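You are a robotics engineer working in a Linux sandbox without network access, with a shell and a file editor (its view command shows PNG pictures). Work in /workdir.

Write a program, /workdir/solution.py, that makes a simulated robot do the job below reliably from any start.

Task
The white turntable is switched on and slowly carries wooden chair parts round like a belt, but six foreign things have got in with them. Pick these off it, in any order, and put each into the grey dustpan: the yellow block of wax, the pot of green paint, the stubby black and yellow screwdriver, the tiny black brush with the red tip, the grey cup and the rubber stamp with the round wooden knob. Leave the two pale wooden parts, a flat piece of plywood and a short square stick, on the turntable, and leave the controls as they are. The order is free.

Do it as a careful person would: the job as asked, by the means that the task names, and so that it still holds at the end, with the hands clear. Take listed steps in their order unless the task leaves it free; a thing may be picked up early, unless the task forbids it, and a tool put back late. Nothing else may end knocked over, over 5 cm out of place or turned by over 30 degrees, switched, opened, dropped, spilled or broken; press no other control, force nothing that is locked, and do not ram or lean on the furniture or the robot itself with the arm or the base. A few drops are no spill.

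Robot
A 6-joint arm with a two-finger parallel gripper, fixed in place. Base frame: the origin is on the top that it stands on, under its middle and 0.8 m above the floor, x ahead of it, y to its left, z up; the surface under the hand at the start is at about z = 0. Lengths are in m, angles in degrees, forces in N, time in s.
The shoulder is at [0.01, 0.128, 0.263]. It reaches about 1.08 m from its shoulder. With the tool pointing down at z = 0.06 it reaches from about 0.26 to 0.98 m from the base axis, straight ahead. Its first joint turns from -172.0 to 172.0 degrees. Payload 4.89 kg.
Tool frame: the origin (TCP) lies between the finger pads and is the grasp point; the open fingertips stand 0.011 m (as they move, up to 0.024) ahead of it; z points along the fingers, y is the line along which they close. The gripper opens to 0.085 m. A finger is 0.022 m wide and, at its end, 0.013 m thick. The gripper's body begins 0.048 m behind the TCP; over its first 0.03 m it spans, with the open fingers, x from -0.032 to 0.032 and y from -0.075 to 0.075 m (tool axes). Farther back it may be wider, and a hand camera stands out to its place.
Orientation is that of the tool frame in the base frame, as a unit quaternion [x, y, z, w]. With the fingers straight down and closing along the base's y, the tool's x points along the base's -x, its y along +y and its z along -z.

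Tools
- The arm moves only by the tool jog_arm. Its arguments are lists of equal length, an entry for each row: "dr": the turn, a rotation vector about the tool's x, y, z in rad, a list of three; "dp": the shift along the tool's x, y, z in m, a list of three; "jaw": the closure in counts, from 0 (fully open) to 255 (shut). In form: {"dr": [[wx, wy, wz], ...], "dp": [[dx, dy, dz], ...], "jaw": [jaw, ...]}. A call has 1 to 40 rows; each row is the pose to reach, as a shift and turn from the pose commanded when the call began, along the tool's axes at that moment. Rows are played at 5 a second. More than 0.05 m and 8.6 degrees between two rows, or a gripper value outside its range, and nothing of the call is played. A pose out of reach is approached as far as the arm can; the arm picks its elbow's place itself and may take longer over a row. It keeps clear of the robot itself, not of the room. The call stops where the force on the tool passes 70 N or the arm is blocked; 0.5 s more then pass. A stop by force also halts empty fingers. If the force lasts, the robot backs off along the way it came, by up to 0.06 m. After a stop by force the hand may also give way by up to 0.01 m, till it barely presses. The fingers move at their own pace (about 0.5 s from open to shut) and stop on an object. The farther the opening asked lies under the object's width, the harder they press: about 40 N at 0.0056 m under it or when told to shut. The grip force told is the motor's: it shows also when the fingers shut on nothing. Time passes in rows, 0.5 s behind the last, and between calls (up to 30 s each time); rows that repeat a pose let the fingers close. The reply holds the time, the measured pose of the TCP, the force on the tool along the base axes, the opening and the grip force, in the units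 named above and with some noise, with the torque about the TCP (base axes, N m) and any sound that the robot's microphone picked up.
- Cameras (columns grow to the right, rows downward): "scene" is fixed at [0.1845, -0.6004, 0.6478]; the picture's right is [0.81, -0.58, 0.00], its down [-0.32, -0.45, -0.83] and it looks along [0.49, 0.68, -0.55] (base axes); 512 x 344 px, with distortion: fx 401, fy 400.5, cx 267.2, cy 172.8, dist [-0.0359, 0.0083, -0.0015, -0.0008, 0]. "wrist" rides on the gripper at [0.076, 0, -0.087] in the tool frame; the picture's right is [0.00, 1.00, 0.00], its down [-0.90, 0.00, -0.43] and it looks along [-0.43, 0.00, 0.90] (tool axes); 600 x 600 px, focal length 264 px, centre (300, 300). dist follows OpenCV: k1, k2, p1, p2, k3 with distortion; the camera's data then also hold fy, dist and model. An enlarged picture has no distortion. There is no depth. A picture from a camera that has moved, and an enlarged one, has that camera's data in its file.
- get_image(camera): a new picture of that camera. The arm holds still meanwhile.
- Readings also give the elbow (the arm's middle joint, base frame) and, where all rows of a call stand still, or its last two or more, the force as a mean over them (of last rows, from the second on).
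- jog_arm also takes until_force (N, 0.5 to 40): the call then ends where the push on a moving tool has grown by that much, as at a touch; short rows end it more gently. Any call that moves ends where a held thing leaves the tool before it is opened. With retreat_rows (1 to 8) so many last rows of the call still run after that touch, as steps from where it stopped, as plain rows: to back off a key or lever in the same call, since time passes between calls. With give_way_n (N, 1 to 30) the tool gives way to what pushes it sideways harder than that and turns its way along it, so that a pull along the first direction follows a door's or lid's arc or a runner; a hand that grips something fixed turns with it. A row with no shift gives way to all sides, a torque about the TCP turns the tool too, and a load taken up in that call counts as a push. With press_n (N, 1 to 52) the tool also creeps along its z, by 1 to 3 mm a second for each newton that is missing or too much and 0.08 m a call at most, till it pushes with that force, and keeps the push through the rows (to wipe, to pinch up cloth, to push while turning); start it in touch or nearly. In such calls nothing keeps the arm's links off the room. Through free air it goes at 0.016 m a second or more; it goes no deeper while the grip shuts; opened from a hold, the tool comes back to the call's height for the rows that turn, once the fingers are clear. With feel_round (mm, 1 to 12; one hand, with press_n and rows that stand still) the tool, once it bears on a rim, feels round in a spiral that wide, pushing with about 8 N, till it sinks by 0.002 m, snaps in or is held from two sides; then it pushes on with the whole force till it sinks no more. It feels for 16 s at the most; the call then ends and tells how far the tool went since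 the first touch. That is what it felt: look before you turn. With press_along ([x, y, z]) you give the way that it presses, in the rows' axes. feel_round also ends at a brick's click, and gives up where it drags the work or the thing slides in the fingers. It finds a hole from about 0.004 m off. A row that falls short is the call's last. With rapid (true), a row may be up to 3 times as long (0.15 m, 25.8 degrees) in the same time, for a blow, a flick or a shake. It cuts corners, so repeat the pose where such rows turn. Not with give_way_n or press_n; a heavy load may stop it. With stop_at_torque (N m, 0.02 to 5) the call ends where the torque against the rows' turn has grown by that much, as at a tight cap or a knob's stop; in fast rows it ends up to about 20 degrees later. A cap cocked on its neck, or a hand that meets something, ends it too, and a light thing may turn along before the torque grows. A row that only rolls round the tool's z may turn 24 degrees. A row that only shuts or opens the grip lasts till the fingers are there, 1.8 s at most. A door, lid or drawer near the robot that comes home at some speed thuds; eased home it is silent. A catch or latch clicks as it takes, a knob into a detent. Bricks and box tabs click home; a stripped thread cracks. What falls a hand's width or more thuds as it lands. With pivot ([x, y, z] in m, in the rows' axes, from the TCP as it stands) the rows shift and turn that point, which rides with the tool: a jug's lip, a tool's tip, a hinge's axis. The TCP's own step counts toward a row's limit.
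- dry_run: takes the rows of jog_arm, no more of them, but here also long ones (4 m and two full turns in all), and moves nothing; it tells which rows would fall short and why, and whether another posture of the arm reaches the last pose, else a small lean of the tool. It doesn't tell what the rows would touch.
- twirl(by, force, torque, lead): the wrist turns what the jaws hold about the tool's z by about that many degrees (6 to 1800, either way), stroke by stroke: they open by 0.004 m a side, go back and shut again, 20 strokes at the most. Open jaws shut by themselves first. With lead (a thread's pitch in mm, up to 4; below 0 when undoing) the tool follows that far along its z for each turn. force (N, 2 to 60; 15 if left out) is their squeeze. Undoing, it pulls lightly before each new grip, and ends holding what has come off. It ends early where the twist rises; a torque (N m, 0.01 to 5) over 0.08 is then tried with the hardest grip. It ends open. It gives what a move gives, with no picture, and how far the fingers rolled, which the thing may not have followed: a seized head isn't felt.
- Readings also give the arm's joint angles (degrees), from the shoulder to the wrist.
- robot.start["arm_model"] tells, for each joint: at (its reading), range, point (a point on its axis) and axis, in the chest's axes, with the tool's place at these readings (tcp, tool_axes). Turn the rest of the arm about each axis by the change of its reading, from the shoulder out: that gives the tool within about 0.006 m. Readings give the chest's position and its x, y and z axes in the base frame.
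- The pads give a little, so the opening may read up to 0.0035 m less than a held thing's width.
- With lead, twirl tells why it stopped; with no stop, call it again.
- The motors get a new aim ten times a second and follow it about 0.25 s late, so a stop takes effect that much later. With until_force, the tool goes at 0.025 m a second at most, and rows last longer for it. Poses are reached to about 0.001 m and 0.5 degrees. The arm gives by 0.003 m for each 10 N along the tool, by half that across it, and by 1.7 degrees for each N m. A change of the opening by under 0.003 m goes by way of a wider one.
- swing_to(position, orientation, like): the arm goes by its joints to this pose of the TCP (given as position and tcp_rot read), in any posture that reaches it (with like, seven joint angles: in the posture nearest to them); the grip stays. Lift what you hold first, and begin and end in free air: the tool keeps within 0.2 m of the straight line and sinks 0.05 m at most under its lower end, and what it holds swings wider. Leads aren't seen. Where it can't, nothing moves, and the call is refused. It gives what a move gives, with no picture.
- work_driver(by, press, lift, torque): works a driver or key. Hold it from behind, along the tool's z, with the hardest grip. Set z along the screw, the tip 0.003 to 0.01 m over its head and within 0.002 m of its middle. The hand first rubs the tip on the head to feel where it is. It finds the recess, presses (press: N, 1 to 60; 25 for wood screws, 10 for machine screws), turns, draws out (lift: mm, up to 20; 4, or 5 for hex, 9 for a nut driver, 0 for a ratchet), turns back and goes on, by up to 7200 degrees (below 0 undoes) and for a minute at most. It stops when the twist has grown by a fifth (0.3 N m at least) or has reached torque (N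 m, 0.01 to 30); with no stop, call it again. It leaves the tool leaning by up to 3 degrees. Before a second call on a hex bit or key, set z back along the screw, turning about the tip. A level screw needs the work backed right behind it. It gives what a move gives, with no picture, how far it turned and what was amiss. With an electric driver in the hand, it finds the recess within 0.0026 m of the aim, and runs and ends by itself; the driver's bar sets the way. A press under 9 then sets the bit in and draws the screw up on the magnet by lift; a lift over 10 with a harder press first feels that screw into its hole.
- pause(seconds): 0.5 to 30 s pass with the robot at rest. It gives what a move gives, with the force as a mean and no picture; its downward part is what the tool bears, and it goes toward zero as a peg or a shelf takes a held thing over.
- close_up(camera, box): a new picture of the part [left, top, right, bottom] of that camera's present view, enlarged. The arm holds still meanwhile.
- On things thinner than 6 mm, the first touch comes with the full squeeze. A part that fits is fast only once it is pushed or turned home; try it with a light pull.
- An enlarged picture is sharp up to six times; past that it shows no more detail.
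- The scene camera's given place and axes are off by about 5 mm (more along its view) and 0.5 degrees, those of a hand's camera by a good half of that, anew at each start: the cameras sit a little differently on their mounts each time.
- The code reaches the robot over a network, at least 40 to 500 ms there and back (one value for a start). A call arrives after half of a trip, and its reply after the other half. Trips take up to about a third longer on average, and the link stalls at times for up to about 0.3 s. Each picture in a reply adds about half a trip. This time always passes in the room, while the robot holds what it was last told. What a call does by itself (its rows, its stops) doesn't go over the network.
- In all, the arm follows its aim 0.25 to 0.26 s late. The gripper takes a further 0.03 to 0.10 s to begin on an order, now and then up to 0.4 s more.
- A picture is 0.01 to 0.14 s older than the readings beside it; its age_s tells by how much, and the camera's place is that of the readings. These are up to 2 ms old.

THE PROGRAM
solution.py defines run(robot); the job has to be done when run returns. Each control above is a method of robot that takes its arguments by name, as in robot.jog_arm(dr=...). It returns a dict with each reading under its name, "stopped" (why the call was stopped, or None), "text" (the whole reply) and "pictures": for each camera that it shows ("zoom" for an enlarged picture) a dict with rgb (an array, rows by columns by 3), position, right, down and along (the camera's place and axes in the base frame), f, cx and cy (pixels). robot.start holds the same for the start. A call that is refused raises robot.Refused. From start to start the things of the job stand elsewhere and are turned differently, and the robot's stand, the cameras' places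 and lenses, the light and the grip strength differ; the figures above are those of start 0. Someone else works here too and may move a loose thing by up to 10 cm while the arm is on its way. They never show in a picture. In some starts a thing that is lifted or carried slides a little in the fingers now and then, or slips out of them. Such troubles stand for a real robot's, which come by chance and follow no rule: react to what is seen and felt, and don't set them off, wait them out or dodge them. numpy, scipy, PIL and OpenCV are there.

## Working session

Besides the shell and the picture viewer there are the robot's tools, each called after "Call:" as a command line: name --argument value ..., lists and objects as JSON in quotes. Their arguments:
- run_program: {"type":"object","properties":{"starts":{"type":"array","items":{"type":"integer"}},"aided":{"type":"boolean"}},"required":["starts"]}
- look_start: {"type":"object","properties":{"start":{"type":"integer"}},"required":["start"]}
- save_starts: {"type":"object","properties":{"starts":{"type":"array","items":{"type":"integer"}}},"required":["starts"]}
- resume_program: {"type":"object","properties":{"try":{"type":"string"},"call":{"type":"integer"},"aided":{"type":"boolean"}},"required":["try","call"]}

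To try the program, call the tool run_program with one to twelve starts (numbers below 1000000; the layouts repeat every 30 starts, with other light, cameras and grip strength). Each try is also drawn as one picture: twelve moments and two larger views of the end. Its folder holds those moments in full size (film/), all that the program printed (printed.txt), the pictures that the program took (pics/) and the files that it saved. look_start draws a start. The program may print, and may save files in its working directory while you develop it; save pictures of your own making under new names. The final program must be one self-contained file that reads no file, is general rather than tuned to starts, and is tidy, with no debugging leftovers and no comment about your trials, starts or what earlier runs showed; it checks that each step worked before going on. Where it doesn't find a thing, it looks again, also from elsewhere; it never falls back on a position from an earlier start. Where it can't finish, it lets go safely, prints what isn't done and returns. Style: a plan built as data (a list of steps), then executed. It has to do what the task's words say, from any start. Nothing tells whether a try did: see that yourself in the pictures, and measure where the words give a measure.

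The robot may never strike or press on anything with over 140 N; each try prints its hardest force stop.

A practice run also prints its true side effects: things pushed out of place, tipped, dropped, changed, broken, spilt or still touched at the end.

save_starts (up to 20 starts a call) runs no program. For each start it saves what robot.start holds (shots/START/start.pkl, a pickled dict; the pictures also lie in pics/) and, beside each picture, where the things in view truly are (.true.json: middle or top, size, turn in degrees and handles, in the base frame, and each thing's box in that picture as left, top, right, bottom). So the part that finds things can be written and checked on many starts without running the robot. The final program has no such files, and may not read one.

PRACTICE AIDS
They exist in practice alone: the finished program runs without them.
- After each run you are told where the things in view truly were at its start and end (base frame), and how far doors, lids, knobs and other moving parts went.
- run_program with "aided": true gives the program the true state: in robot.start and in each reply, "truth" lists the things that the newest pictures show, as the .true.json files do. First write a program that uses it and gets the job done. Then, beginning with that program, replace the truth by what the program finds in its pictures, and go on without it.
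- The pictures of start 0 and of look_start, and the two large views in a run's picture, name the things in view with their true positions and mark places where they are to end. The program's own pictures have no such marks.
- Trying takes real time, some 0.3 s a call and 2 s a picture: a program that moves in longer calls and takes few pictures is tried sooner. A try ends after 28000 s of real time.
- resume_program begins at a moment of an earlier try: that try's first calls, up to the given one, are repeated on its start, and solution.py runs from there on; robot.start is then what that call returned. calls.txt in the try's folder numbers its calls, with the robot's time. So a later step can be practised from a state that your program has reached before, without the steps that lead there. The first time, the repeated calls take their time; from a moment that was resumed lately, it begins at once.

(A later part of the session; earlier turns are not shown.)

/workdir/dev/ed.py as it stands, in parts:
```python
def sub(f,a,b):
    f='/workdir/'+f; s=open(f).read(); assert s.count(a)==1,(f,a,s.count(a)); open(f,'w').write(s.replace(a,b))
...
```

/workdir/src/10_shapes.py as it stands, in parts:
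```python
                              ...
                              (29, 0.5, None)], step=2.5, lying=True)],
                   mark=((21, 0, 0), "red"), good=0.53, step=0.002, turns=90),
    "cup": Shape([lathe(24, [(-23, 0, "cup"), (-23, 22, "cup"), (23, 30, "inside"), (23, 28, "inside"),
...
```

```bash
cd /workdir && cat src/50_job.py
```

```text
# ---------------------------------------------------------------- the job

class Job:
    """What is known of the workplace, and the steps that the plan is made of."""

    def __init__(self, robot):
        self.robot, self.arm = robot, Arm(robot)
        self.poses = {}                  # where each thing was last seen or set down, as of self.when
        self.seen = set()                # those that a picture has borne out since the last survey began
        self.lost = {"dustpan"}          # those that have yet to be found, or found again
        self.tries = dict.fromkeys(FOREIGN, 0)
        self.spin, self.when = None, 0.0
        self.held = self.grip = self.in_hand = None
        self.site = None                 # the grip or place that the hand is down at
        picture = robot.start["pictures"]["wrist"]
        self.tint = tint_from_walls(picture["rgb"])
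        self.shift = camera_shift(View(picture, self.tint), self.arm.pose)

    # ------------------------------------------------------------ what is where

    @property
    def hub(self):
        return self.poses["turntable"].at

    def cloud(self, name):
        return self.poses[name].outward(SHAPES[name].cloud)

    def over_plate(self, points, margin=0.0):
        return np.linalg.norm((points - self.hub)[..., :2], axis=-1) < PLATE_RADIUS + margin

    def over_pan(self, points):
        x, y, _ = self.poses["dustpan"].inward(points).T * 1000
        return (PAN_BACK < x) & (x < PAN_FRONT) & (np.abs(y) < PAN_SIDE)

    def on_plate(self, name):
        return name in FOREIGN + WOODEN and self.poses[name].at[2] > PLATE_Z

    def in_pan(self, name):
        x, y, _ = self.poses["dustpan"].inward(self.poses[name].at) * 1000
        return not self.on_plate(name) and PAN_BACK < x < PAN_LIP and abs(y) < PAN_SIDE

    def settle(self, name, pose):
        """Note that a thing that left the hand in this pose rests on what is under it."""
        support = PLATE_Z if self.over_plate(pose.at) else PAN_FLOOR_Z if self.over_pan(pose.at) else BOARD_Z
        self.poses[name] = pose.shifted(UP * (support - pose.outward(SHAPES[name].cloud)[:, 2].min()))

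    def left_over(self):
        return [name for name in FOREIGN if name not in self.seen or not self.in_pan(name)]

    def carried(self, until):
        """How the plate moves between the time of the poses and a later one."""
        return turning(self.hub, (self.spin or 0.0) * (until - self.when))

    def ahead(self, name, pose, seconds):
        """A pose that goes with a thing, as it will be so many seconds from now."""
        return self.carried(self.arm.now() + seconds) * pose if self.on_plate(name) else pose

    def advance(self, until):
        motion = self.carried(until)
        self.poses.update({name: motion * pose for name, pose in self.poses.items() if self.on_plate(name)})
        self.when = until

    def obstacles(self, above, ignored=()):
        clouds = [self.cloud(name) for name in self.poses if name not in ignored]
        return [cloud[cloud[:, 2] > above + 0.002] for cloud in clouds]

    def ceiling(self):
        """The height above which hand and load pass over everything."""
        return max(self.cloud(name)[:, 2].max() for name in self.poses) + HEADROOM

    def hover_z(self):
        return self.ceiling() + tip_length(0.0)

    # ------------------------------------------------------------ looking

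    def wrist_view(self):
        view = View(self.robot.get_image(camera="wrist")["pictures"]["wrist"], self.tint)
        view.camera = view.camera.shifted(view.camera.axes @ self.shift)
        hand = [corners(box) for box in hand_boxes(self.arm.opening) if box[2].max() > -0.08]
        load = [self.in_hand.outward(SHAPES[self.held].cloud)] if self.held else []
        return view.without(self.arm.pose.outward(cloud) for cloud in hand + load)

    def grounds(self, name):
        """Where to search for a thing, the likeliest place first."""
        step, last = SHAPES[name].step, self.poses.get(name)
        if name == "dustpan":
            return [sites(last.at, 0.2, step)]
        plate = sites(self.hub, PLATE_RADIUS, step)
        if name in WOODEN or not last:
            return [plate]
        pan = sites(self.poses["dustpan"].outward(PAN_MIDDLE), 0.17, step) * (1, 1, 0) + UP * PAN_FLOOR_Z
        board = sites(last.at_height(BOARD_Z).at, 0.16, step)
        grounds = [plate, pan[self.over_pan(pan)], board[~self.over_pan(board) & ~self.over_plate(board, -0.01)]]
        return grounds if self.on_plate(name) else [grounds[1], grounds[0], grounds[2]]

    def uncovered(self, view, name, spot):
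        """The view, less the other things and the dustpan's walls that can hide something at this spot."""
        clouds = [self.cloud(other) for other in self.poses.keys() - self.lost - {name, "dustpan"}]
        if name != "dustpan":
            pan = self.poses["dustpan"]
            eye, thing = pan.inward(np.array([view.camera.at, spot]))
            for wall, axis in zip(PAN_WALLS, (0, 1, 1)):
                if (eye[axis] - wall[0, axis]) * (thing[axis] - wall[0, axis]) < 0:
                    clouds.append(pan.outward(wall))
        return view.without(cloud for cloud in clouds if cloud[:, 2].max() > spot[2])

    def update(self, name, view, thorough=False):
        """Bear out where a thing is, or find where it has gone."""
        shape, last, best = SHAPES[name], self.poses.get(name), None
        if last:
            clear = self.uncovered(view, name, last.at)
            if rate(shape, last, clear).sight >= ENOUGH_SIGHT:
                best = refine(shape, last, clear)
            elif name not in self.lost:
                return
        if thorough or not best or best.score < shape.good:
            for ground in self.grounds(name):
                clear = self.uncovered(view, name, ground.mean(0) + UP * 0.01)
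                found = search(shape, clear, ground, tumbled=bool(last))
                if found and shape.sure(found) and (not best or found.score > best.score + 0.02):
                    best = found
                if best and best.score >= shape.good:
                    break
        if best and best.score >= 0.75 * shape.good:
            if best.sight > 0.7 or name in self.lost or not last or np.linalg.norm(best.pose.at - last.at) > 0.012:
                self.poses[name] = best.pose
            self.seen.add(name)
            self.lost.discard(name)
        else:
            self.seen.discard(name)
            self.lost.add(name)

    def look(self, target=None):
        """Take a picture with the hand camera and bring what is known up to date, most carefully for the target."""
        now = self.arm.now()
        view = self.wrist_view()
        self.advance(now)
        for name in ("dustpan", *FOREIGN, *WOODEN):
            if name != self.held:
                self.update(name, view, thorough=name == target)

    def lookout(self, target, yaw=0.0, height=0.33):
        """A pose from which the hand camera sees a spot and its surroundings, turned by yaw degrees."""
        outward = heading(target - FIRST_JOINT)
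        reach = np.clip(np.linalg.norm((target - FIRST_JOINT)[:2]) - (0.07 if target[2] > 0.05 else 0.03), 0.33, 0.78)
        return Pose(FIRST_JOINT + level(outward) * reach, pointing_down(outward + np.radians(yaw))).at_height(height)

    def visit(self, pose):
        self.arm.set_opening(FULL_OPENING)
        self.arm.travel(pose, self.hover_z() if self.arm.wall else 0.0)

    # ------------------------------------------------------------ steps

    def overviews(self, towards):
        """Go to high places over the bench in turn, beginning with this heading, and give each one's heading."""
        for angle in towards + np.radians([0, -40, 40]):
            self.visit(Pose(FIRST_JOINT + level(angle) * 0.47, pointing_down(angle)).at_height(0.42))
            yield angle

    def find_turntable(self):
        """Find the turntable roughly from afar, then it and the wall behind it from close by."""
        shape = SHAPES["turntable"]
        for camera in itertools.chain(["scene"], ("wrist" for _ in self.overviews(0.0))):
            picture = self.robot.get_image(camera=camera)["pictures"][camera]
            wide = View(picture, tint_from_walls(picture["rgb"]))
            rough = search(shape, wide, bench(PLATE_Z - PLATE_THICKNESS, shape.step))
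            if not rough or rough.score < shape.good:
                continue
            self.visit(self.lookout(rough.pose.at, height=0.35))
            view = self.wrist_view()
            tint = np.median(view.colours[view.cells(view.project(sites(rough.pose.at, 0.12, 0.004)))], 0)
            view.set_tint(tint)
            spots = sites(rough.pose.at, 0.06, 0.002)
            scores = match(shape, spots, np.tile(np.eye(3), (len(spots), 1, 1)), view)[0]
            if scores.max() >= shape.good:
                self.tint, self.poses["turntable"] = tint, Pose(spots[scores.argmax()], np.eye(3))
                self.arm.wall = find_wall([wide, view], self.hub)
                return
        raise Trouble("the turntable was not found")

    def find_dustpan(self):
        shape = SHAPES["dustpan"]
        for _ in self.overviews(heading(self.hub - FIRST_JOINT)):
            found = search(shape, self.wrist_view(), bench(BOARD_Z, shape.step))
            if found and shape.sure(found):
                self.poses["dustpan"] = found.pose
                self.lost.discard("dustpan")
                return
        raise Trouble("the dustpan was not found")

    def time_turntable(self):
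        """Measure how fast the plate turns, from two pictures taken from one place."""
        def bearings():
            for name in FOREIGN + WOODEN:
                self.poses.pop(name, None)
                self.seen.discard(name)
            self.look()
            return self.when, {name: heading(self.poses[name].at - self.hub) for name in self.seen & set(FOREIGN)}

        self.visit(self.lookout(self.hub))
        first_time, first = bearings()
        self.arm.note(self.robot.pause(seconds=2))
        second_time, second = bearings()
        angles = [wrap(second[name] - first[name]) for name in first.keys() & second.keys()]
        turning = angles and abs(np.median(angles)) > np.radians(1)
        self.spin = np.median(angles) / (second_time - first_time) if turning else 0.0

    def survey(self):
        """Look at plate and dustpan afresh, and from further places while a thing is missing."""
        def pan_middle():
            return self.poses["dustpan"].outward(PAN_MIDDLE)

        self.seen.clear()
        stations = [(lambda: self.hub, 0), (pan_middle, 0), (lambda: self.hub, 70), (pan_middle, 70),
                    (lambda: self.hub, -70), (pan_middle, -70)]
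        for count, (target, yaw) in enumerate(stations):
            if count >= 2 and self.seen >= {"dustpan", *FOREIGN}:
                return
            self.visit(self.lookout(target(), yaw))
            self.look()

    def plan_grip(self, name, gone=()):
        """A thing that has fallen off the plate is approached along the fingers, to get under the plate's rim."""
        pose, fallen = self.poses[name], not self.on_plate(name)
        tips_z = self.cloud(name)[:, 2].min() + HANDLING[name].skim / 1000
        room = Room(pose.at, self.obstacles(tips_z, (name, *gone, "turntable")), self.hub if fallen else None)
        return choose_grip(name, pose, Choice(room, self.arm.wall), self.arm.aim, self.ceiling(), SLANT * fallen)

    def pick(self, name):
        """Hover over a thing, see where it is now, go down, grip it and lift it."""
        arm, grip = self.arm, None
        self.tries[name] += 1
        for _ in range(5):
            if name not in self.seen:
                raise Trouble(f"the {name} is not where it was")
            hovered, grip = grip, self.plan_grip(name)
            if not grip:
                raise Trouble(f"there is no room to grip the {name}")
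            if hovered and np.linalg.norm((grip.entry.at - arm.aim.at)[:2]) < 0.03 \
                    and np.linalg.norm(turn_vector(grip.tool.axes.T @ arm.aim.axes)) < 0.5:
                break
            self.visit(self.ahead(name, grip.entry, 6).at_height(self.hover_z()))
            self.look(name)
        else:
            raise Trouble(f"the {name} keeps changing its place")

        self.reach_round(name, grip)
        self.close_on(name, grip)
        self.held, self.in_hand = name, grip.tool.inverse() * grip.thing
        self.grip = replace(grip, tool=arm.aim, thing=arm.aim * self.in_hand)
        del self.poses[name]
        self.seen.discard(name)
        self.withdraw(self.carry_z())
        self.check_hold()

    def reach_round(self, name, grip):
        """Lower the open fingers round a thing, feeling for its support where they must come close to that."""
        arm, skim = self.arm, HANDLING[name].skim / 1000
        low = grip.tool.at[2] - tip_length(grip.width) < self.cloud(name)[:, 2].min() + 0.01
        beyond = 0.016 if low and not (skim and self.on_plate(name)) else 0.0
        seconds = (arm.aim.at[2] - grip.tool.at[2]) / FEELING_STEP * ROW_TIME + 4
        goal = replace(grip, tool=self.ahead(name, grip.tool, seconds))
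        arm.set_opening(grip.opening)
        arm.go(goal.entry.at_height(arm.aim.at[2]))
        self.site = goal
        if arm.feel(goal.entry.at + UP * 0.003, goal.tool.at + UP * 0.003, goal.tool.at - UP * beyond):
            if arm.pose.at[2] > goal.tool.at[2] + 0.005:
                raise Trouble(f"the hand met something on its way down to the {name}")
            arm.go(arm.aim.shifted(UP * (skim + 0.0004)))

    def close_on(self, name, grip):
        """Close the fingers until they press well on the thing."""
        for further in (0.0, 0.003, 0.006):
            self.arm.grip(grip.width - HANDLING[name].squeeze / 1000 - further)
            if self.arm.grip_force > 2 * HOLDING_FORCE:
                break
        if not self.arm.holding() or self.arm.opening > grip.width + 0.008:
            self.arm.grip(grip.opening)
            raise Trouble(f"the fingers did not close on the {name}")

    def carry_z(self):
        foot = self.grip.thing.outward(SHAPES[self.held].cloud)[:, 2].min()
        return self.ceiling() + self.grip.tool.at[2] - foot

    def check_hold(self):
        if not self.arm.holding():
            raise Trouble(f"the {self.held} slipped out of the fingers")

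    def plan_place(self, name):
        """Where to let go of the held thing, and how far over the floor: only in a crowded dustpan not on it."""
        pan = self.poses["dustpan"]
        room = Room(pan.outward(PAN_MIDDLE), self.obstacles(PAN_FLOOR_Z))
        side = np.sign(pan.inward(self.hub)[1])
        for drop in (0.0, 0.015, 0.03, 0.05):
            place = choose_place(name, self.grip, Choice(room, self.arm.wall), self.arm.aim, pan, side, drop)
            if place:
                return place, drop
        raise Trouble(f"there is no room for the {name} in the dustpan")

    def put(self, name):
        """Carry the held thing to a free spot in the dustpan, see that it is still free, and set it down."""
        arm, place = self.arm, None
        for _ in range(6):
            hovered, (place, drop) = place, self.plan_place(name)
            arm.go(place.tool.at_height(self.carry_z()))
            self.check_hold()
            if hovered and "dustpan" in self.seen and np.linalg.norm(place.tool.at - hovered.tool.at) < 0.03:
                self.site = place
                arm.feel(place.tool.at - UP * (0.0 if drop else 0.012))
                self.check_hold()
                if arm.pose.at[2] < place.tool.at[2] + 0.025:
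                    return self.release()
                self.withdraw(self.carry_z())
            self.look()
        raise Trouble(f"the {name} could not be set down in the dustpan")

    def release(self):
        name, self.held = self.held, None
        self.settle(name, self.arm.aim * self.in_hand)
        self.seen.add(name)
        self.arm.grip(self.site.opening)
        self.withdraw(self.hover_z())

    def withdraw(self, z):
        """Back the hand out the way that it came in, and up to this height."""
        entry = replace(self.site, tool=self.arm.aim).entry
        self.arm.go(entry, entry.at_height(max(z, entry.at[2])))
        self.site = None

    def let_go(self):
        """Empty the hand safely and lift it: a thing still held goes back where it came from."""
        arm = self.arm
        arm.play([arm.aim] * 3)
        if self.held and not arm.holding():
            self.settle(self.held, arm.pose * self.in_hand)
            self.lost.add(self.held)
            self.held = None
        if self.site:
            self.withdraw(self.carry_z() if self.held else self.hover_z())
        if self.held:
            arm.travel(self.grip.entry.at_height(self.carry_z()), self.carry_z())
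            self.site = self.grip
            arm.feel(self.grip.entry.at, self.grip.tool.at, self.grip.tool.at - UP * 0.005)
            self.release()

    # ------------------------------------------------------------ plans

    def plan_look(self):
        needed = {"find_turntable": "turntable" not in self.poses, "find_dustpan": "dustpan" in self.lost,
                  "time_turntable": self.spin is None, "survey": True}
        return [(step,) for step in needed if needed[step]]

    def plan_moves(self):
        """Take the tall things first, unless one of them is hemmed in by the others."""
        waiting = [name for name in self.left_over() if self.seen >= {name, "dustpan"} and self.tries[name] < TRIES_EACH]
        order = []
        while waiting:
            gaps = {}
            for name in waiting:
                grip = self.plan_grip(name, gone=order)
                gaps[name] = grip.gap if grip else 0
                if gaps[name] > 0.005:
                    break
            order.append(max(gaps, key=gaps.get))
            waiting.remove(order[-1])
        return [(step, name) for name in order for step in ("pick", "put")]


def execute(job, plan):
    """Run the steps of a plan until one fails. Tells whether all of them worked."""
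    for step, *arguments in plan:
        try:
            getattr(job, step)(*arguments)
        except (Trouble, job.robot.Refused) as trouble:
            print(f"{step}: {trouble}")
            if step != "let_go":
                execute(job, [("let_go",)])
            return False
    return True


def run(robot):
    job = Job(robot)
    for rounds_left in reversed(range(ROUNDS)):
        if execute(job, job.plan_look()):
            plan = job.plan_moves()
            if not rounds_left or not (plan or "dustpan" in job.lost):
                break
            execute(job, plan)
    for name in job.left_over():
        print(f"Not done: the {name} was not seen in the dustpan.")
```

```bash
cd /workdir && cat dev/spy.py dev/build.sh dev/summ.py dev/ed.py; ls dev runs
```

```text
# ======== development only
import pickle, os
_NAMES={'wax':'beeswax block','pot':'pot of green paint','screwdriver':'stubby screwdriver','brush':'stubby brush','cup':'paint mixing cup','stamp':'rubber stamp','plywood':'plywood offcut','stick':'spare chair leg','turntable':'turntable plate','dustpan':'dustpan'}
np.set_printoptions(precision=3,suppress=True,linewidth=200)
_LOG=[]; _DATA=[]; _run=run
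def _say(*a): _LOG.append(' '.join(str(x) for x in a))
class _Spy:
    def __init__(s,r): s._r=r; s.start=r.start; s.Refused=r.Refused; s.truth={}; s.n=0; s.pic=None
    def __getattr__(s,k):
        f=getattr(s._r,k)
        def g(**kw):
            r=f(**kw); s.n+=1
            if k=='get_image': s.pic=r['pictures']; s.truth={t['name']:t for t in r.get('truth',[])}
            if k=='jog_arm': _say('   call',s.n,'t',r['t'],'rows',len(kw['dp']),'jaw',kw['jaw'][0],r['position'],r['grip_width'],r['gripper_force'],(r['stopped'] or '')[:70],*[l for l in r['text'].split('\n') if 'heard' in l])
            return r
        return g
def _wrap(name):
    f=getattr(Job,name)
    def g(self,*a,**k):
        if name not in('look',): _say(name,*a)
        before={n:p for n,p in self.poses.items()}; seen=set(self.seen); t0=time.process_time()
        try: r=f(self,*a,**k)
        except Exception as e: _say('  !!',name,repr(e)); raise
        if name=='look':
            T=self.robot.truth; out=[]
            for n,p in self.poses.items():
                if n=='turntable': continue
                e=f'{np.round((p.at-T[_NAMES[n]]["centre"])[:2]*1000).astype(int)}' if _NAMES[n] in T else ''
                mv=np.linalg.norm(p.at-before[n].at) if n in before else 0
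                out.append(f"{n}{'' if n in self.seen else '?'}{e}{'(%.2f)'%_SC[n] if n in _SC else ''}{' MOVED %d'%(mv*1000) if mv>0.008 else ''}")
            _say('  look',len(_DATA),'cpu %.1f'%(time.process_time()-t0),*out); _SC.clear()
            _DATA.append(dict(pic=self.robot.pic['wrist'],truth=T,tint=self.tint,shift=self.shift,tool=(self.arm.pose.at,self.arm.pose.axes),opening=self.arm.opening,held=self.held,in_hand=self.in_hand and (self.in_hand.at,self.in_hand.axes),
                before={n:(p.at,p.axes) for n,p in before.items()},seen_before=seen,after={n:(p.at,p.axes) for n,p in self.poses.items()},seen=set(self.seen),wall=self.arm.wall and (self.arm.wall.at,self.arm.wall.axes)))
        if name=='time_turntable': _say('  spin',self.spin,'hub',self.hub,'wall',np.degrees(heading(self.arm.wall.axes[:,0])).round(),self.arm.wall.inward(self.hub)[0].round(3),'shift',self.shift*1000)
        return r
    setattr(Job,name,g)
for _n in ('look','find_turntable','find_dustpan','time_turntable','survey','pick','put','let_go'): _wrap(_n)
_SC={}; _rate=rate
def rate(shape,pose,view):
    s=_rate(shape,pose,view); n=[k for k,v in SHAPES.items() if v is shape][0]
    if s.sight>=0.5: _SC[n]=max(_SC.get(n,0),s.score)
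    return s
def _wrap2(name):
    f=globals()[name]
    def g(n,*a):
        t0=time.process_time(); r=f(n,*a)
        _say('  ',name,n,r and f'at {r.tool.at} lean {np.degrees(lean_and_yaw(r.tool.axes)[0]).round()} twist {np.degrees(twist(r.tool.at,r.tool.axes)):.0f} w {r.width*1000:.0f} open {r.opening*1000:.0f} gap {r.gap*1000:.1f}','cpu %.1f'%(time.process_time()-t0))
        return r
    globals()[name]=g
_wrap2('choose_grip'); _wrap2('choose_place')
def run(robot):
    try: _run(_Spy(robot))
    finally:
        open('log.txt','w').write('\n'.join(_LOG)+'\n'); pickle.dump(_DATA,open('looks.pkl','wb'))
#!/bin/bash
cd /workdir; cat src/*.py > solution.py
[ "$1" = dev ] && cat dev/spy.py >> solution.py
python3 -c "import solution" && wc -l solution.py
import sys,glob,re
for d in sorted(glob.glob(f'/workdir/runs/{sys.argv[1]}_*'),key=lambda d:int(d.split('start')[1])):
    L=open(d+'/log.txt').read().split('\n'); out=[]; g=None; gaps=[]
    for i,l in enumerate(L):
        if 'choose_grip' in l or 'choose_place' in l: g=l
        if 'jaw' in l and g and 'rows 3' in l: pass
        if l.startswith(('put','pick','survey','let_go')) and g and i and not L[i-1].startswith('   choose'):
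            m=re.search(r'choose_(\w)\w+ (\w+) .*gap ([\d.]+)',g); gaps.append(m and f'{m[2][:2]}{m[1]}{float(m[3]):.0f}'); g=None
        if '!!' in l or 'heard' in l or 'left the tool' in l: out.append(f'     {i}: '+l.strip()[:170])
        if '  look' in l:
            m=re.findall(r'(\w+\?\[[^]]*\]\(\S*|\w+\S*(?: *-?\d+ *-?\d*\]\S*)? MOVED \d+)',l)
            big=[x for x in re.findall(r'(\w+)\[ *(-?\d+) +(-?\d+)\]\(',l) if max(abs(int(x[1])),abs(int(x[2])))>5]
            if m or big: out.append(f'     {i}: look {l.split()[1]} '+' '.join(m)+' '+' '.join(f'{a}:{b},{c}' for a,b,c in big))
    print(d.split('/')[-1],[l.strip()[:70] for l in L if 'spin' in l],*gaps); print(*out,sep='\n') if out else None
def sub(f,a,b):
    f='/workdir/'+f; s=open(f).read(); assert s.count(a)==1,(f,a,s.count(a)); open(f,'w').write(s.replace(a,b))
def between(f,a,b,new):
    f='/workdir/'+f; s=open(f).read(); i=s.index(a); j=s.index(b,i) if b else len(s); open(f,'w').write(s[:i]+new+s[j:])
dev:
a.png
b.png
base.py
build.sh
collect1.py
ed.py
look.py
m0.png
m1.png
m2.png
montage.py
overlay.py
scores.pkl
spy.py
summ.py
t_berth.py
t_pads.py
t_pads2.py
t_plan.py
t_reach.py
t_scene.py
t_scores.py
t_wrist.py
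util.py

runs:
003_start3
004_start3
004_start4
005_start26
006_start30
006_start31
006_start32
006_start33
006_start34
006_start35
007_start25
008_start60
009_start60
010_start60
011_start61
011_start62
011_start63
011_start64
011_start65
011_start66
011_start67
011_start68
012_start69
012_start70
012_start71
012_start72
012_start73
012_start74
013_start74
014_start60
015_start70
015_start72
015_start74
015_start75
015_start76
015_start77
015_start78
015_start79
016_start76
016_start80
016_start81
016_start82
016_start83
016_start84
```

```bash
cd /workdir/dev && python3 - <<'E'
from ed import *
sub('src/10_shapes.py','mark=((21, 0, 0), "red"), good=0.53, step=0.002, turns=90)','mark=((21, 0, 0), "red"), good=0.53, least_sight=0.6, step=0.002, turns=90)')
E
./build.sh dev; cat t_plan.py; cat look.py; grep -n "" ../runs/016_start83/calls.txt | sed -n 70,100p | cut -c1-200
```

```text
1255 solution.py
from look import *
import json,collections
def layout(n):
    T={}
    for f in glob.glob(f'/workdir/shots/{n}/pics/*.true.json'):
        j=json.load(open(f)); j=j if isinstance(j,list) else j.get('things',j)
        for t in j: T[t['name']]=t
    P={k:Pose(*true_pose(k,T)) for k in NAMES if NAMES[k] in T and k!='turntable'}
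    hubs=np.array([(0.859,-0.047,.08),(0.823,-0.012,.08),(0.894,-0.083,.08),(0.574,-0.541,.08)])
    hub=hubs[np.abs(np.linalg.norm((hubs[:,None]-np.array([P[k].at for k in ('wax','pot','screwdriver','cup','stamp')]))[...,:2],axis=2)-0.093).sum(1).argmin()]
    a=np.radians(-90 if hub[0]<0.6 else -45); R_=turn(UP*(a+np.pi/4))
    P['turntable']=Pose(hub,np.eye(3))
    P.setdefault('plywood',Pose(hub+R_@[-0.011,-0.006,0.005],R_@turn(UP*np.radians(-152))))
    P.setdefault('stick',Pose(hub+R_@[0.03,-0.004,0.005],R_@turn(UP*np.radians(-152))))
    P.setdefault('brush',Pose(hub+R_@[0.079,0.041,0.0025],R_@turn(UP*np.radians(-152))))
    j=Job.__new__(Job); j.poses=P; j.seen=set(P); j.lost=set(); j.tries=dict.fromkeys(FOREIGN,0); j.spin=0; j.held=None
    j.arm=Arm.__new__(Arm); j.arm.wall=Pose(hub+level(np.array(a))*0.183,turn(UP*a)); j.arm.aim=j.lookout(hub)
    return j
def desc(g): return f'{g.gap*1000:.0f}'+(lambda l:'' if not l.any() else f'<{l[0]},{l[1]}>')(np.degrees(lean_and_yaw(g.tool.axes)[0]).round().astype(int))
def tumble(j,n,rng,where):
    S=SHAPES[n]
    for _ in range(2000):
        axes=turn(UP*rng.uniform(0,6.3))@S.rests[rng.integers(len(S.rests))]
        pan=j.poses['dustpan']
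        if where=='pan': at=pan.outward(np.array([rng.uniform(-0.03,0.11),rng.uniform(-0.1,0.1),0]))
        elif where=='plate': at=j.hub+level(rng.uniform(0,6.3,1))[0]*0.125*rng.uniform()**.5
        else: at=j.hub+(pan.outward(np.array([0.05,0,0]))-j.hub)*rng.uniform(0.3,0.8)+rng.normal(size=3)*0.06
        j.settle(n,Pose(at,axes)); c=j.cloud(n)
        if where=='board':
            j.poses[n]=j.poses[n].shifted(UP*(BOARD_Z-c[:,2].min())); c=j.cloud(n)
            if j.over_pan(c).any() or j.over_plate(c,-0.012).any() or j.over_plate(c[c[:,2]>0.06]).any(): continue
            if Room(at,j.obstacles(0.013,(n,'turntable'))).gap(c[::5])>0.001: return True
            continue
        if where=='pan' and j.over_plate(at): continue
        if Room(at,j.obstacles(0.013,(n,'turntable') if where=='plate' else (n,))).gap(c[::5])>0.001: return True
def finish(j):
    out=[]
    for st,n in j.plan_moves()[::2]:
        g=j.plan_grip(n)
        if not g: out.append(f'{n}:NOGRIP'); continue
        old=j.poses.pop(n); j.in_hand=g.tool.inverse()*g.thing; j.grip=g; j.arm.aim=g.tool
        try: p,d=j.plan_place(n)
        except Trouble: out.append(f'{n}:NOPLACE'); j.poses[n]=old; continue
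        j.settle(n,p.tool*j.in_hand); j.arm.aim=p.tool
        out.append(f"{n[:2]} {desc(g)}/{p.gap*1000:.0f}{' DROP%d'%(d*1000) if d else ''}")
    return out
if __name__=='__main__':
    mode=sys.argv[1]; rng=np.random.default_rng(int(sys.argv[2]))
    if mode=='plain':
        for n in range(int(sys.argv[2]),30,2): print(n,*finish(layout(n)),sep=' | ',flush=True)
    if mode=='pan':
        for k in range(20):
            n=rng.integers(30); j=layout(n); name=FOREIGN[k%4]; tumble(j,name,rng,'pan')
            print(n,name,*[o for o in finish(j) if 'DROP' in o or 'NO' in o],sep=' | ',flush=True)
    if mode in('board','plate'):
        for i,name in enumerate(FOREIGN):
            res=[]
            for k in range(25):
                j=layout(rng.integers(30))
                for o in FOREIGN[:i]: del j.poses[o]
                if tumble(j,name,rng,mode):
                    g=j.plan_grip(name)
                    if not g:
                        for o in FOREIGN[i+1:]: del j.poses[o]
                        g=j.plan_grip(name)
                    res.append(g.gap*1000 if g else 0)
            print(mode,name,np.sort(res).round().astype(int),flush=True)
import sys,glob,pickle; sys.path.insert(0,'/workdir/dev'); sys.path.insert(0,'/workdir')
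from overlay import draw,true_pose,NAMES
exec(''.join(open(f).read() for f in sorted(glob.glob('/workdir/src/*.py'))))
np.set_printoptions(precision=2,suppress=True,linewidth=200)
_c={}
def data(run):
    if run not in _c: _c.clear(); _c[run]=pickle.load(open(f'/workdir/runs/{run}/looks.pkl','rb'))
    return _c[run]
def view_of(d):
    v=View(d['pic'],d['tint']); v.camera=v.camera.shifted(v.camera.axes@d['shift'])
    tool=Pose(*d['tool']); hand=[corners(b) for b in hand_boxes(d['opening']) if b[2].max()>-0.08]
    load=[Pose(*d['in_hand']).outward(SHAPES[d['held']].cloud)] if d['held'] else []
    return v.without(tool.outward(c) for c in hand+load)
def tile(run,k,names=None,half=130,size=520,poses=None,centre=None):
    d=data(run)[k]; pic=dict(d['pic']); cam=np.c_[pic['right'],pic['down'],pic['along']]; pic['position']=pic['position']+cam@d['shift']
    sc=size/(2*half); im=cv2.resize(pic['rgb'][:,:,::-1],None,fx=sc,fy=sc,interpolation=cv2.INTER_CUBIC)
    poses=poses or d['after']
    for n in names or []: draw(im,pic,SHAPES[n],*poses[n],(0,255,0),sc)
    from util import proj
    c=proj(pic,poses[centre or names[0]][0]).clip(half,600-half); u,v=((c-half)*sc).astype(int)
    im=im[v:v+size,u:u+size].copy(); im=cv2.resize(im,(size,size)); cv2.putText(im,f'{run} {k}',(4,14),0,0.5,(0,0,255)); return im
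def sheet_(tiles,cols=3,out='/workdir/dev/a.png'):
    while len(tiles)%cols: tiles.append(tiles[0]*0)
    cv2.imwrite(out,np.vstack([np.hstack(tiles[i:i+cols]) for i in range(0,len(tiles),cols)]))
def job_at(run,k):
    d=data(run)[k]; j=Job.__new__(Job); j.poses={n:Pose(*p) for n,p in d['before'].items()}; j.seen=set(d['seen_before']); j.lost=set(); j.held=d['held']; j.spin=0
    return j,view_of(d),d
70:70 187.4 s jog_arm
71:71 192.9 s jog_arm
72:72 194.3 s jog_arm
73:73 196.4 s jog_arm
74:74 201.4 s jog_arm
75:75 201.6 s get_image
76:76 205.2 s jog_arm
77:77 208.3 s jog_arm
78:78 209.5 s jog_arm
79:79 211.0 s jog_arm
80:80 212.5 s jog_arm
81:81 216.2 s jog_arm
82:82 217.4 s pause
83:83 220.5 s jog_arm
84:84 220.7 s get_image
85:85 225.3 s jog_arm
86:86 225.5 s get_image
87:87 230.7 s jog_arm
88:88 230.9 s get_image
89:89 235.1 s jog_arm
90:90 235.3 s get_image
91:91 243.1 s jog_arm
92:92 243.3 s get_image
93:93 247.7 s jog_arm
94:94 247.9 s get_image
95:95 256.0 s jog_arm
96:96 256.1 s get_image
97:97 260.2 s jog_arm
98:98 260.4 s get_image
99:99 268.2 s jog_arm
100:100 268.3 s get_image
```

Call:
run_program --starts '[85,86,87,88,89,83]'

```text
start 85: the program ran to its end; ended at 227 s after 90 calls; force stops 0; side effects: none; picture: runs/017_start85/film.png
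truly, at the start (base frame, m): beeswax block middle [0.779, -0.089, 0.091], turned -152.0 degrees; dustpan middle [0.611, -0.071, 0.041], turned -88.0 degrees; pot of green paint middle [0.855, -0.137, 0.103], turned -152.0 degrees; stubby screwdriver middle [0.935, -0.096, 0.096], turned -152.0 degrees; stubby brush middle [0.934, 0.0, 0.082], turned -32.0 degrees; paint mixing cup middle [0.853, 0.051, 0.103], turned -84.0 degrees; rubber stamp middle [0.765, -0.001, 0.119], turned -72.0 degrees; teach arm upper link middle [0.498, 0.227, 0.127], turned to -0.0 degrees (shut 0.0, open 60.0); teach arm fore link middle [0.51, 0.203, 0.09], turned to 0.0 degrees (shut 0.0, open 100.0); teach arm swivel middle [0.498, 0.262, 0.085], turned to -0.0 degrees (shut 0.0, open -45.0); yellow signal wire middle [0.55, 0.255, 0.068]; grey signal wire middle [0.555, 0.254, 0.064]; green signal wire middle [0.548, 0.262, 0.063]; teach arm hand middle [0.495, 0.21, 0.038], turned to 0.0 degrees (shut 0.0, open 110.0); sleeved lead middle [0.535, 0.28, 0.053]; red potentiometer lead middle [0.537, 0.267, 0.037]
truly, at the end (base frame, m): beeswax block middle [0.662, -0.154, 0.024], turned -87.0 degrees; dustpan middle [0.609, -0.071, 0.041], turned -88.0 degrees; pot of green paint middle [0.539, -0.082, 0.036], turned -159.0 degrees; stubby screwdriver middle [0.558, -0.177, 0.03], turned -176.0 degrees; stubby brush middle [0.534, -0.141, 0.015], turned 63.0 degrees; paint mixing cup middle [0.619, -0.084, 0.035], turned -128.0 degrees; rubber stamp middle [0.69, -0.081, 0.052], turned -87.0 degrees; lid of the green paint middle [0.539, -0.082, 0.057], turned -159.0 degrees; plywood offcut middle [0.848, -0.053, 0.085], turned -152.0 degrees; turntable plate middle [0.859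, -0.047, 0.072], turned to -17.3 degrees (shut 0.0, open 90.0); spare chair leg middle [0.889, -0.051, 0.085], turned -152.0 degrees; teach arm fore link middle [0.51, 0.203, 0.09], turned to 0.0 degrees (shut 0.0, open 100.0); teach arm upper link middle [0.498, 0.227, 0.127], turned to -0.0 degrees (shut 0.0, open 60.0); red wrist wire middle [0.492, 0.2, 0.048]; teach arm hand middle [0.495, 0.21, 0.038], turned to 0.0 degrees (shut 0.0, open 110.0)
truly, parts that move: teach arm upper link turns from 0 (shut) to 60 (open) degrees: -0 at the start, -0 to -0 on the way, -0 at the end; teach arm fore link turns from 0 (shut) to 100 (open) degrees: 0 at the start, 0 to 0 on the way, 0 at the end; teach arm swivel turns from 0 (shut) to -45 (open) degrees: -0 at the start, -0 to -0 on the way, -0 at the end; teach arm hand turns from 0 (shut) to 110 (open) degrees: 0 at the start, 0 to 0 on the way, 0 at the end; turntable plate turns from 0 (shut) to 90 (open) degrees: -17.2 at the start, -17.3 to -16.9 on the way, -17.3 at the end; turntable knob turns from -135 (shut) to 135 (open) degrees: 25 at the start, 25 to 25 on the way, 25 at the end; yellow play button slides from 0 (shut) to 1 (open) mm: -0 at the start, -0 to -0 on the way, -0 at the end

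start 86: the program ran to its end; ended at 268 s after 104 calls; force stops 0; side effects: none; picture: runs/017_start86/film.png
truly, at the start (base frame, m): beeswax block middle [0.779, -0.089, 0.091], turned -152.0 degrees; dustpan middle [0.564, -0.071, 0.041], turned 68.0 degrees; pot of green paint middle [0.855, -0.137, 0.103], turned -152.0 degrees; stubby screwdriver middle [0.935, -0.095, 0.096], turned -152.0 degrees; stubby brush middle [0.938, -0.005, 0.082], turned -152.0 degrees; paint mixing cup middle [0.839, 0.017, 0.103], turned 112.0 degrees; rubber stamp middle [0.756, -0.012, 0.119], turned 15.0 degrees; grey elbow wire middle [0.503, 0.212, 0.146]; red elbow wire middle [0.501, 0.216, 0.147]; green elbow wire middle [0.5, 0.217, 0.142]; teach arm upper link middle [0.498, 0.227, 0.127], turned to -0.0 degrees (shut 0.0, open 60.0); teach arm fore link middle [0.51, 0.203, 0.09], turned to 0.0 degrees (shut 0.0, open 100.0); red wrist wire middle [0.492, 0.201, 0.048]; teach arm swivel middle [0.498, 0.262, 0.085], turned to -0.0 degrees (shut 0.0, open -45.0); yellow signal wire middle [0.55, 0.255, 0.068]; grey signal wire middle [0.555, 0.254, 0.064]
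truly, at the end (base frame, m): beeswax block middle [0.637, -0.016, 0.024], turned -127.0 degrees; dustpan middle [0.561, -0.07, 0.041], turned 68.0 degrees; pot of green paint middle [0.507, -0.039, 0.036], turned -156.0 degrees; stubby screwdriver middle [0.544, 0.041, 0.03], turned 158.0 degrees; stubby brush middle [0.508, 0.026, 0.015], turned -67.0 degrees; paint mixing cup middle [0.574, -0.063, 0.035], turned 105.0 degrees; rubber stamp middle [0.642, -0.089, 0.052], turned 40.0 degrees; lid of the green paint middle [0.507, -0.039, 0.057], turned -156.0 degrees; grey elbow wire middle [0.503, 0.212, 0.146]; red elbow wire middle [0.501, 0.216, 0.147]; green elbow wire middle [0.5, 0.217, 0.142]; teach arm upper link middle [0.498, 0.227, 0.127], turned to -0.0 degrees (shut 0.0, open 60.0); teach arm fore link middle [0.51, 0.203, 0.09], turned to 0.0 degrees (shut 0.0, open 100.0); red wrist wire middle [0.492, 0.201, 0.048]; teach arm hand middle [0.495, 0.21, 0.038], turned to 0.0 degrees (shut 0.0, open 110.0); teach arm swivel middle [0.498, 0.262, 0.085], turned to -0.0 degrees (shut 0.0, open -45.0)
truly, parts that move: teach arm upper link turns from 0 (shut) to 60 (open) degrees: -0 at the start, -0 to -0 on the way, -0 at the end; teach arm fore link turns from 0 (shut) to 100 (open) degrees: 0 at the start, 0 to 0 on the way, 0 at the end; teach arm swivel turns from 0 (shut) to -45 (open) degrees: -0 at the start, -0 to -0 on the way, -0 at the end; turntable plate turns from 0 (shut) to 90 (open) degrees: -17.2 at the start, -17.3 to -16.2 on the way, -16.2 at the end; teach arm hand turns from 0 (shut) to 110 (open) degrees: 0 at the start, 0 to 0 on the way, 0 at the end; turntable knob turns from -135 (shut) to 135 (open) degrees: 25 at the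 start, 25 to 25 on the way, 25 at the end; yellow play button slides from 0 (shut) to 1 (open) mm: -0 at the start, -0 to -0 on the way, -0 at the end; power switch turns from 0 (shut) to 28 (open) degrees: 28 at the start, 28 to 28 on the way, 28 at the end
pick: the brush slipped out of the fingers

start 87: the program ran to its end; ended at 312 s after 102 calls; force stops 0; side effects: none; picture: runs/017_start87/film.png
truly, at the start (base frame, m): beeswax block middle [0.814, -0.125, 0.091], turned -152.0 degrees; dustpan middle [0.616, -0.101, 0.041], turned 96.0 degrees; pot of green paint middle [0.891, -0.173, 0.103], turned -152.0 degrees; stubby screwdriver middle [0.982, -0.131, 0.096], turned -138.0 degrees; stubby brush middle [0.974, -0.041, 0.082], turned -152.0 degrees; paint mixing cup middle [0.896, -0.007, 0.103], turned 34.0 degrees; rubber stamp middle [0.818, -0.035, 0.119], turned -152.0 degrees; red elbow wire middle [0.537, 0.18, 0.147]; teach arm upper link middle [0.533, 0.192, 0.127], turned to -0.0 degrees (shut 0.0, open 60.0); teach arm fore link middle [0.545, 0.168, 0.09], turned to 0.0 degrees (shut 0.0, open 100.0); teach arm swivel middle [0.534, 0.227, 0.085], turned to -0.0 degrees (shut 0.0, open -45.0); teach arm hand middle [0.53, 0.175, 0.038], turned to 0.0 degrees (shut 0.0, open 110.0); yellow signal wire middle [0.585, 0.22, 0.068]; grey signal wire middle [0.59, 0.218, 0.064]; green signal wire middle [0.584, 0.227, 0.063]; sleeved lead middle [0.57, 0.245, 0.053]
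truly, at the end (base frame, m): beeswax block middle [0.652, -0.01, 0.024], turned -85.0 degrees; dustpan middle [0.612, -0.098, 0.041], turned 95.0 degrees; pot of green paint middle [0.541, -0.101, 0.036], turned -146.0 degrees; stubby screwdriver middle [0.549, -0.001, 0.03], turned 21.0 degrees; stubby brush middle [0.59, -0.032, 0.015], turned 171.0 degrees; paint mixing cup middle [0.618, -0.088, 0.035], turned 36.0 degrees; rubber stamp middle [0.688, -0.079, 0.052], turned -112.0 degrees; lid of the green paint middle [0.541, -0.101, 0.057], turned -146.0 degrees; grey elbow wire middle [0.538, 0.176, 0.146]; red elbow wire middle [0.537, 0.18, 0.147]; green elbow wire middle [0.535, 0.182, 0.142]; teach arm upper link middle [0.533, 0.192, 0.127], turned to -0.0 degrees (shut 0.0, open 60.0); teach arm fore link middle [0.545, 0.168, 0.09], turned to 0.0 degrees (shut 0.0, open 100.0); red wrist wire middle [0.527, 0.165, 0.048]; teach arm swivel middle [0.534, 0.227, 0.085], turned to -0.0 degrees (shut 0.0, open -45.0); teach arm hand middle [0.53, 0.175, 0.038], turned to 0.0 degrees (shut 0.0, open 110.0)
truly, parts that move: teach arm upper link turns from 0 (shut) to 60 (open) degrees: -0 at the start, -0 to -0 on the way, -0 at the end; teach arm fore link turns from 0 (shut) to 100 (open) degrees: 0 at the start, 0 to 0 on the way, 0 at the end; teach arm swivel turns from 0 (shut) to -45 (open) degrees: -0 at the start, -0 to -0 on the way, -0 at the end; teach arm hand turns from 0 (shut) to 110 (open) degrees: 0 at the start, 0 to 0 on the way, 0 at the end; turntable plate turns from 0 (shut) to 90 (open) degrees: -17.2 at the start, -17.4 to -16.3 on the way, -16.4 at the end; turntable knob turns from -135 (shut) to 135 (open) degrees: 25 at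 the start, 25 to 25 on the way, 25 at the end; yellow play button slides from 0 (shut) to 1 (open) mm: -0 at the start, -0 to -0 on the way, -0 at the end; power switch turns from 0 (shut) to 28 (open) degrees: 28 at the start, 28 to 28 on the way, 28 at the end
put: the arm did not get where it was sent (stopped in row 13: the held thing left the tool; the commanded pose is now the measured one)

start 88: the program ran to its end; ended at 371 s after 139 calls; force stops 0; side effects: none; picture: runs/017_start88/film.png
truly, at the start (base frame, m): beeswax block middle [0.776, -0.076, 0.091], turned -60.0 degrees; dustpan middle [0.457, -0.174, 0.041], turned 77.0 degrees; pot of green paint middle [0.855, -0.137, 0.103], turned -152.0 degrees; stubby screwdriver middle [0.935, -0.095, 0.096], turned -152.0 degrees; stubby brush middle [0.912, -0.004, 0.082], turned 34.0 degrees; paint mixing cup middle [0.862, 0.043, 0.103], turned -152.0 degrees; rubber stamp middle [0.788, 0.016, 0.119], turned 31.0 degrees
truly, at the end (base frame, m): beeswax block middle [0.532, -0.105, 0.024], turned -103.0 degrees; dustpan middle [0.457, -0.174, 0.041], turned 77.0 degrees; pot of green paint middle [0.391, -0.148, 0.036], turned 177.0 degrees; stubby screwdriver middle [0.424, -0.067, 0.03], turned 166.0 degrees; stubby brush middle [0.48, -0.113, 0.015], turned 107.0 degrees; paint mixing cup middle [0.461, -0.165, 0.035], turned 149.0 degrees; rubber stamp middle [0.535, -0.184, 0.051], turned 53.0 degrees; lid of the green paint middle [0.391, -0.148, 0.057], turned 177.0 degrees; teach arm upper link middle [0.498, 0.227, 0.127], turned to -0.0 degrees (shut 0.0, open 60.0); teach arm fore link middle [0.51, 0.203, 0.09], turned to 0.0 degrees (shut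 0.0, open 100.0); red wrist wire middle [0.492, 0.201, 0.048]; teach arm hand middle [0.495, 0.21, 0.038], turned to 0.0 degrees (shut 0.0, open 110.0)
truly, parts that move: turntable plate turns from 0 (shut) to 90 (open) degrees: -17.2 at the start, -17.3 to -16.3 on the way, -17.1 at the end; teach arm fore link turns from 0 (shut) to 100 (open) degrees: 0 at the start, 0 to 0 on the way, 0 at the end; teach arm upper link turns from 0 (shut) to 60 (open) degrees: -0 at the start, -0 to -0 on the way, -0 at the end; teach arm swivel turns from 0 (shut) to -45 (open) degrees: -0 at the start, -0 to -0 on the way, -0 at the end; teach arm hand turns from 0 (shut) to 110 (open) degrees: 0 at the start, 0 to 0 on the way, 0 at the end; turntable knob turns from -135 (shut) to 135 (open) degrees: 25 at the start, 25 to 25 on the way, 25 at the end; yellow play button slides from 0 (shut) to 1 (open) mm: -0 at the start, -0 to -0 on the way, -0 at the end; power switch turns from 0 (shut) to 28 (open) degrees: 28 at the start, 28 to 28 on the way, 28 at the end
pick: the fingers did not close on the cup
pick: the screwdriver slipped out of the fingers
pick: the screwdriver slipped out of the fingers
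pick: the wax slipped out of the fingers

start 89: the program ran to its end; ended at 236 s after 90 calls; force stops 0; side effects: none; picture: runs/017_start89/film.png
truly, at the start (base frame, m): beeswax block middle [0.488, -0.514, 0.091], turned 163.0 degrees; dustpan middle [0.355, -0.322, 0.041], turned -115.0 degrees; pot of green paint middle [0.508, -0.602, 0.103], turned 163.0 degrees; stubby screwdriver middle [0.649, -0.615, 0.096], turned 71.0 degrees; stubby brush middle [0.606, -0.511, 0.082], turned -1.0 degrees; paint mixing cup middle [0.648, -0.465, 0.103], turned 70.0 degrees; rubber stamp middle [0.515, -0.444, 0.119], turned -114.0 degrees; red elbow wire middle [0.507, -0.102, 0.147]; teach arm upper link middle [0.513, -0.092, 0.127], turned to -0.0 degrees (shut 0.0, open 60.0); teach arm fore link middle [0.504, -0.117, 0.09], turned to 0.0 degrees (shut 0.0, open 100.0); teach arm swivel middle [0.537, -0.067, 0.085], turned to -0.0 degrees (shut 0.0, open -45.0); yellow signal wire middle [0.569, -0.108, 0.068]; grey signal wire middle [0.572, -0.113, 0.064]; green signal wire middle [0.573, -0.102, 0.063]; sleeved lead middle [0.576, -0.08, 0.053]; teach arm hand middle [0.499, -0.101, 0.038], turned to 0.0 degrees (shut 0.0, open 110.0)
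truly, at the end (base frame, m): beeswax block middle [0.365, -0.421, 0.024], turned -114.0 degrees; dustpan middle [0.355, -0.323, 0.041], turned -114.0 degrees; pot of green paint middle [0.289, -0.298, 0.036], turned 161.0 degrees; stubby screwdriver middle [0.264, -0.392, 0.03], turned -23.0 degrees; stubby brush middle [0.305, -0.375, 0.015], turned 6.0 degrees; paint mixing cup middle [0.359, -0.338, 0.035], turned 40.0 degrees; rubber stamp middle [0.433, -0.37, 0.052], turned -104.0 degrees; lid of the green paint middle [0.289, -0.298, 0.057], turned 161.0 degrees; teach arm upper link middle [0.513, -0.092, 0.127], turned to -0.0 degrees (shut 0.0, open 60.0); teach arm fore link middle [0.504, -0.117, 0.09], turned to 0.0 degrees (shut 0.0, open 100.0); plywood offcut middle [0.562, -0.537, 0.085], turned 163.0 degrees; red wrist wire middle [0.49, -0.106, 0.048]; turntable plate middle [0.574, -0.541, 0.072], turned to -16.6 degrees (shut 0.0, open 90.0); teach arm hand middle [0.499, -0.101, 0.038], turned to 0.0 degrees (shut 0.0, open 110.0); spare chair leg middle [0.593, -0.564, 0.085], turned 163.0 degrees; teach arm swivel middle [0.537, -0.067, 0.085], turned to -0.0 degrees (shut 0.0, open -45.0)
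truly, parts that move: teach arm upper link turns from 0 (shut) to 60 (open) degrees: -0 at the start, -0 to -0 on the way, -0 at the end; teach arm fore link turns from 0 (shut) to 100 (open) degrees: 0 at the start, 0 to 0 on the way, 0 at the end; teach arm swivel turns from 0 (shut) to -45 (open) degrees: -0 at the start, -0 to -0 on the way, -0 at the end; teach arm hand turns from 0 (shut) to 110 (open) degrees: 0 at the start, 0 to 0 on the way, 0 at the end; turntable plate turns from 0 (shut) to 90 (open) degrees: -17.2 at the start, -17.2 to -16.1 on the way, -16.6 at the end; turntable knob turns from -135 (shut) to 135 (open) degrees: 25 at the start, 25 to 25 on the way, 25 at the end; yellow play button slides from 0 (shut) to 1 (open) mm: -0 at the start, -0 to -0 on the way, -0 at the end; power switch turns from 0 (shut) to 28 (open) degrees: 28 at the start, 28 to 28 on the way, 28 at the end

start 83: the program ran to its end; ended at 249 s after 92 calls; force stops 0; side effects: none; picture: runs/017_start83/film.png
truly, at the start (base frame, m): beeswax block middle [0.779, -0.089, 0.091], turned -152.0 degrees; dustpan middle [0.55, -0.066, 0.041], turned 65.0 degrees; pot of green paint middle [0.855, -0.137, 0.103], turned -152.0 degrees; stubby screwdriver middle [0.935, -0.095, 0.096], turned -152.0 degrees; stubby brush middle [0.943, 0.021, 0.082], turned 40.0 degrees; paint mixing cup middle [0.862, 0.043, 0.103], turned -152.0 degrees; rubber stamp middle [0.771, 0.016, 0.119], turned -59.0 degrees; red elbow wire middle [0.501, 0.216, 0.147]; green elbow wire middle [0.5, 0.217, 0.142]; teach arm upper link middle [0.498, 0.227, 0.127], turned to -0.0 degrees (shut 0.0, open 60.0); teach arm fore link middle [0.51, 0.203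, 0.09], turned to 0.0 degrees (shut 0.0, open 100.0)
truly, at the end (base frame, m): beeswax block middle [0.624, -0.008, 0.024], turned -115.0 degrees; dustpan middle [0.546, -0.066, 0.041], turned 65.0 degrees; pot of green paint middle [0.483, -0.028, 0.036], turned -162.0 degrees; stubby screwdriver middle [0.529, 0.057, 0.03], turned 137.0 degrees; stubby brush middle [0.497, 0.032, 0.015], turned 110.0 degrees; paint mixing cup middle [0.559, -0.057, 0.035], turned -169.0 degrees; rubber stamp middle [0.633, -0.091, 0.052], turned -116.0 degrees; lid of the green paint middle [0.483, -0.028, 0.057], turned -162.0 degrees; grey elbow wire middle [0.503, 0.212, 0.146]; red elbow wire middle [0.501, 0.216, 0.147]; green elbow wire middle [0.5, 0.217, 0.142]; teach arm upper link middle [0.498, 0.227, 0.127], turned to -0.0 degrees (shut 0.0, open 60.0); teach arm fore link middle [0.51, 0.203, 0.09], turned to 0.0 degrees (shut 0.0, open 100.0); red wrist wire middle [0.492, 0.201, 0.048]; teach arm hand middle [0.495, 0.21, 0.038], turned to 0.0 degrees (shut 0.0, open 110.0); teach arm swivel middle [0.498, 0.262, 0.085], turned to -0.0 degrees (shut 0.0, open -45.0)
truly, parts that move: teach arm upper link turns from 0 (shut) to 60 (open) degrees: -0 at the start, -0 to -0 on the way, -0 at the end; teach arm fore link turns from 0 (shut) to 100 (open) degrees: 0 at the start, 0 to 0 on the way, 0 at the end; turntable plate turns from 0 (shut) to 90 (open) degrees: -17.2 at the start, -17.4 to -16.8 on the way, -16.9 at the end; teach arm swivel turns from 0 (shut) to -45 (open) degrees: -0 at the start, -0 to -0 on the way, -0 at the end; teach arm hand turns from 0 (shut) to 110 (open) degrees: 0 at the start, 0 to 0 on the way, 0 at the end; turntable knob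 turns from -135 (shut) to 135 (open) degrees: 25 at the start, 25 to 25 on the way, 25 at the end; yellow play button slides from 0 (shut) to 1 (open) mm: -0 at the start, -0 to -0 on the way, -0 at the end
```

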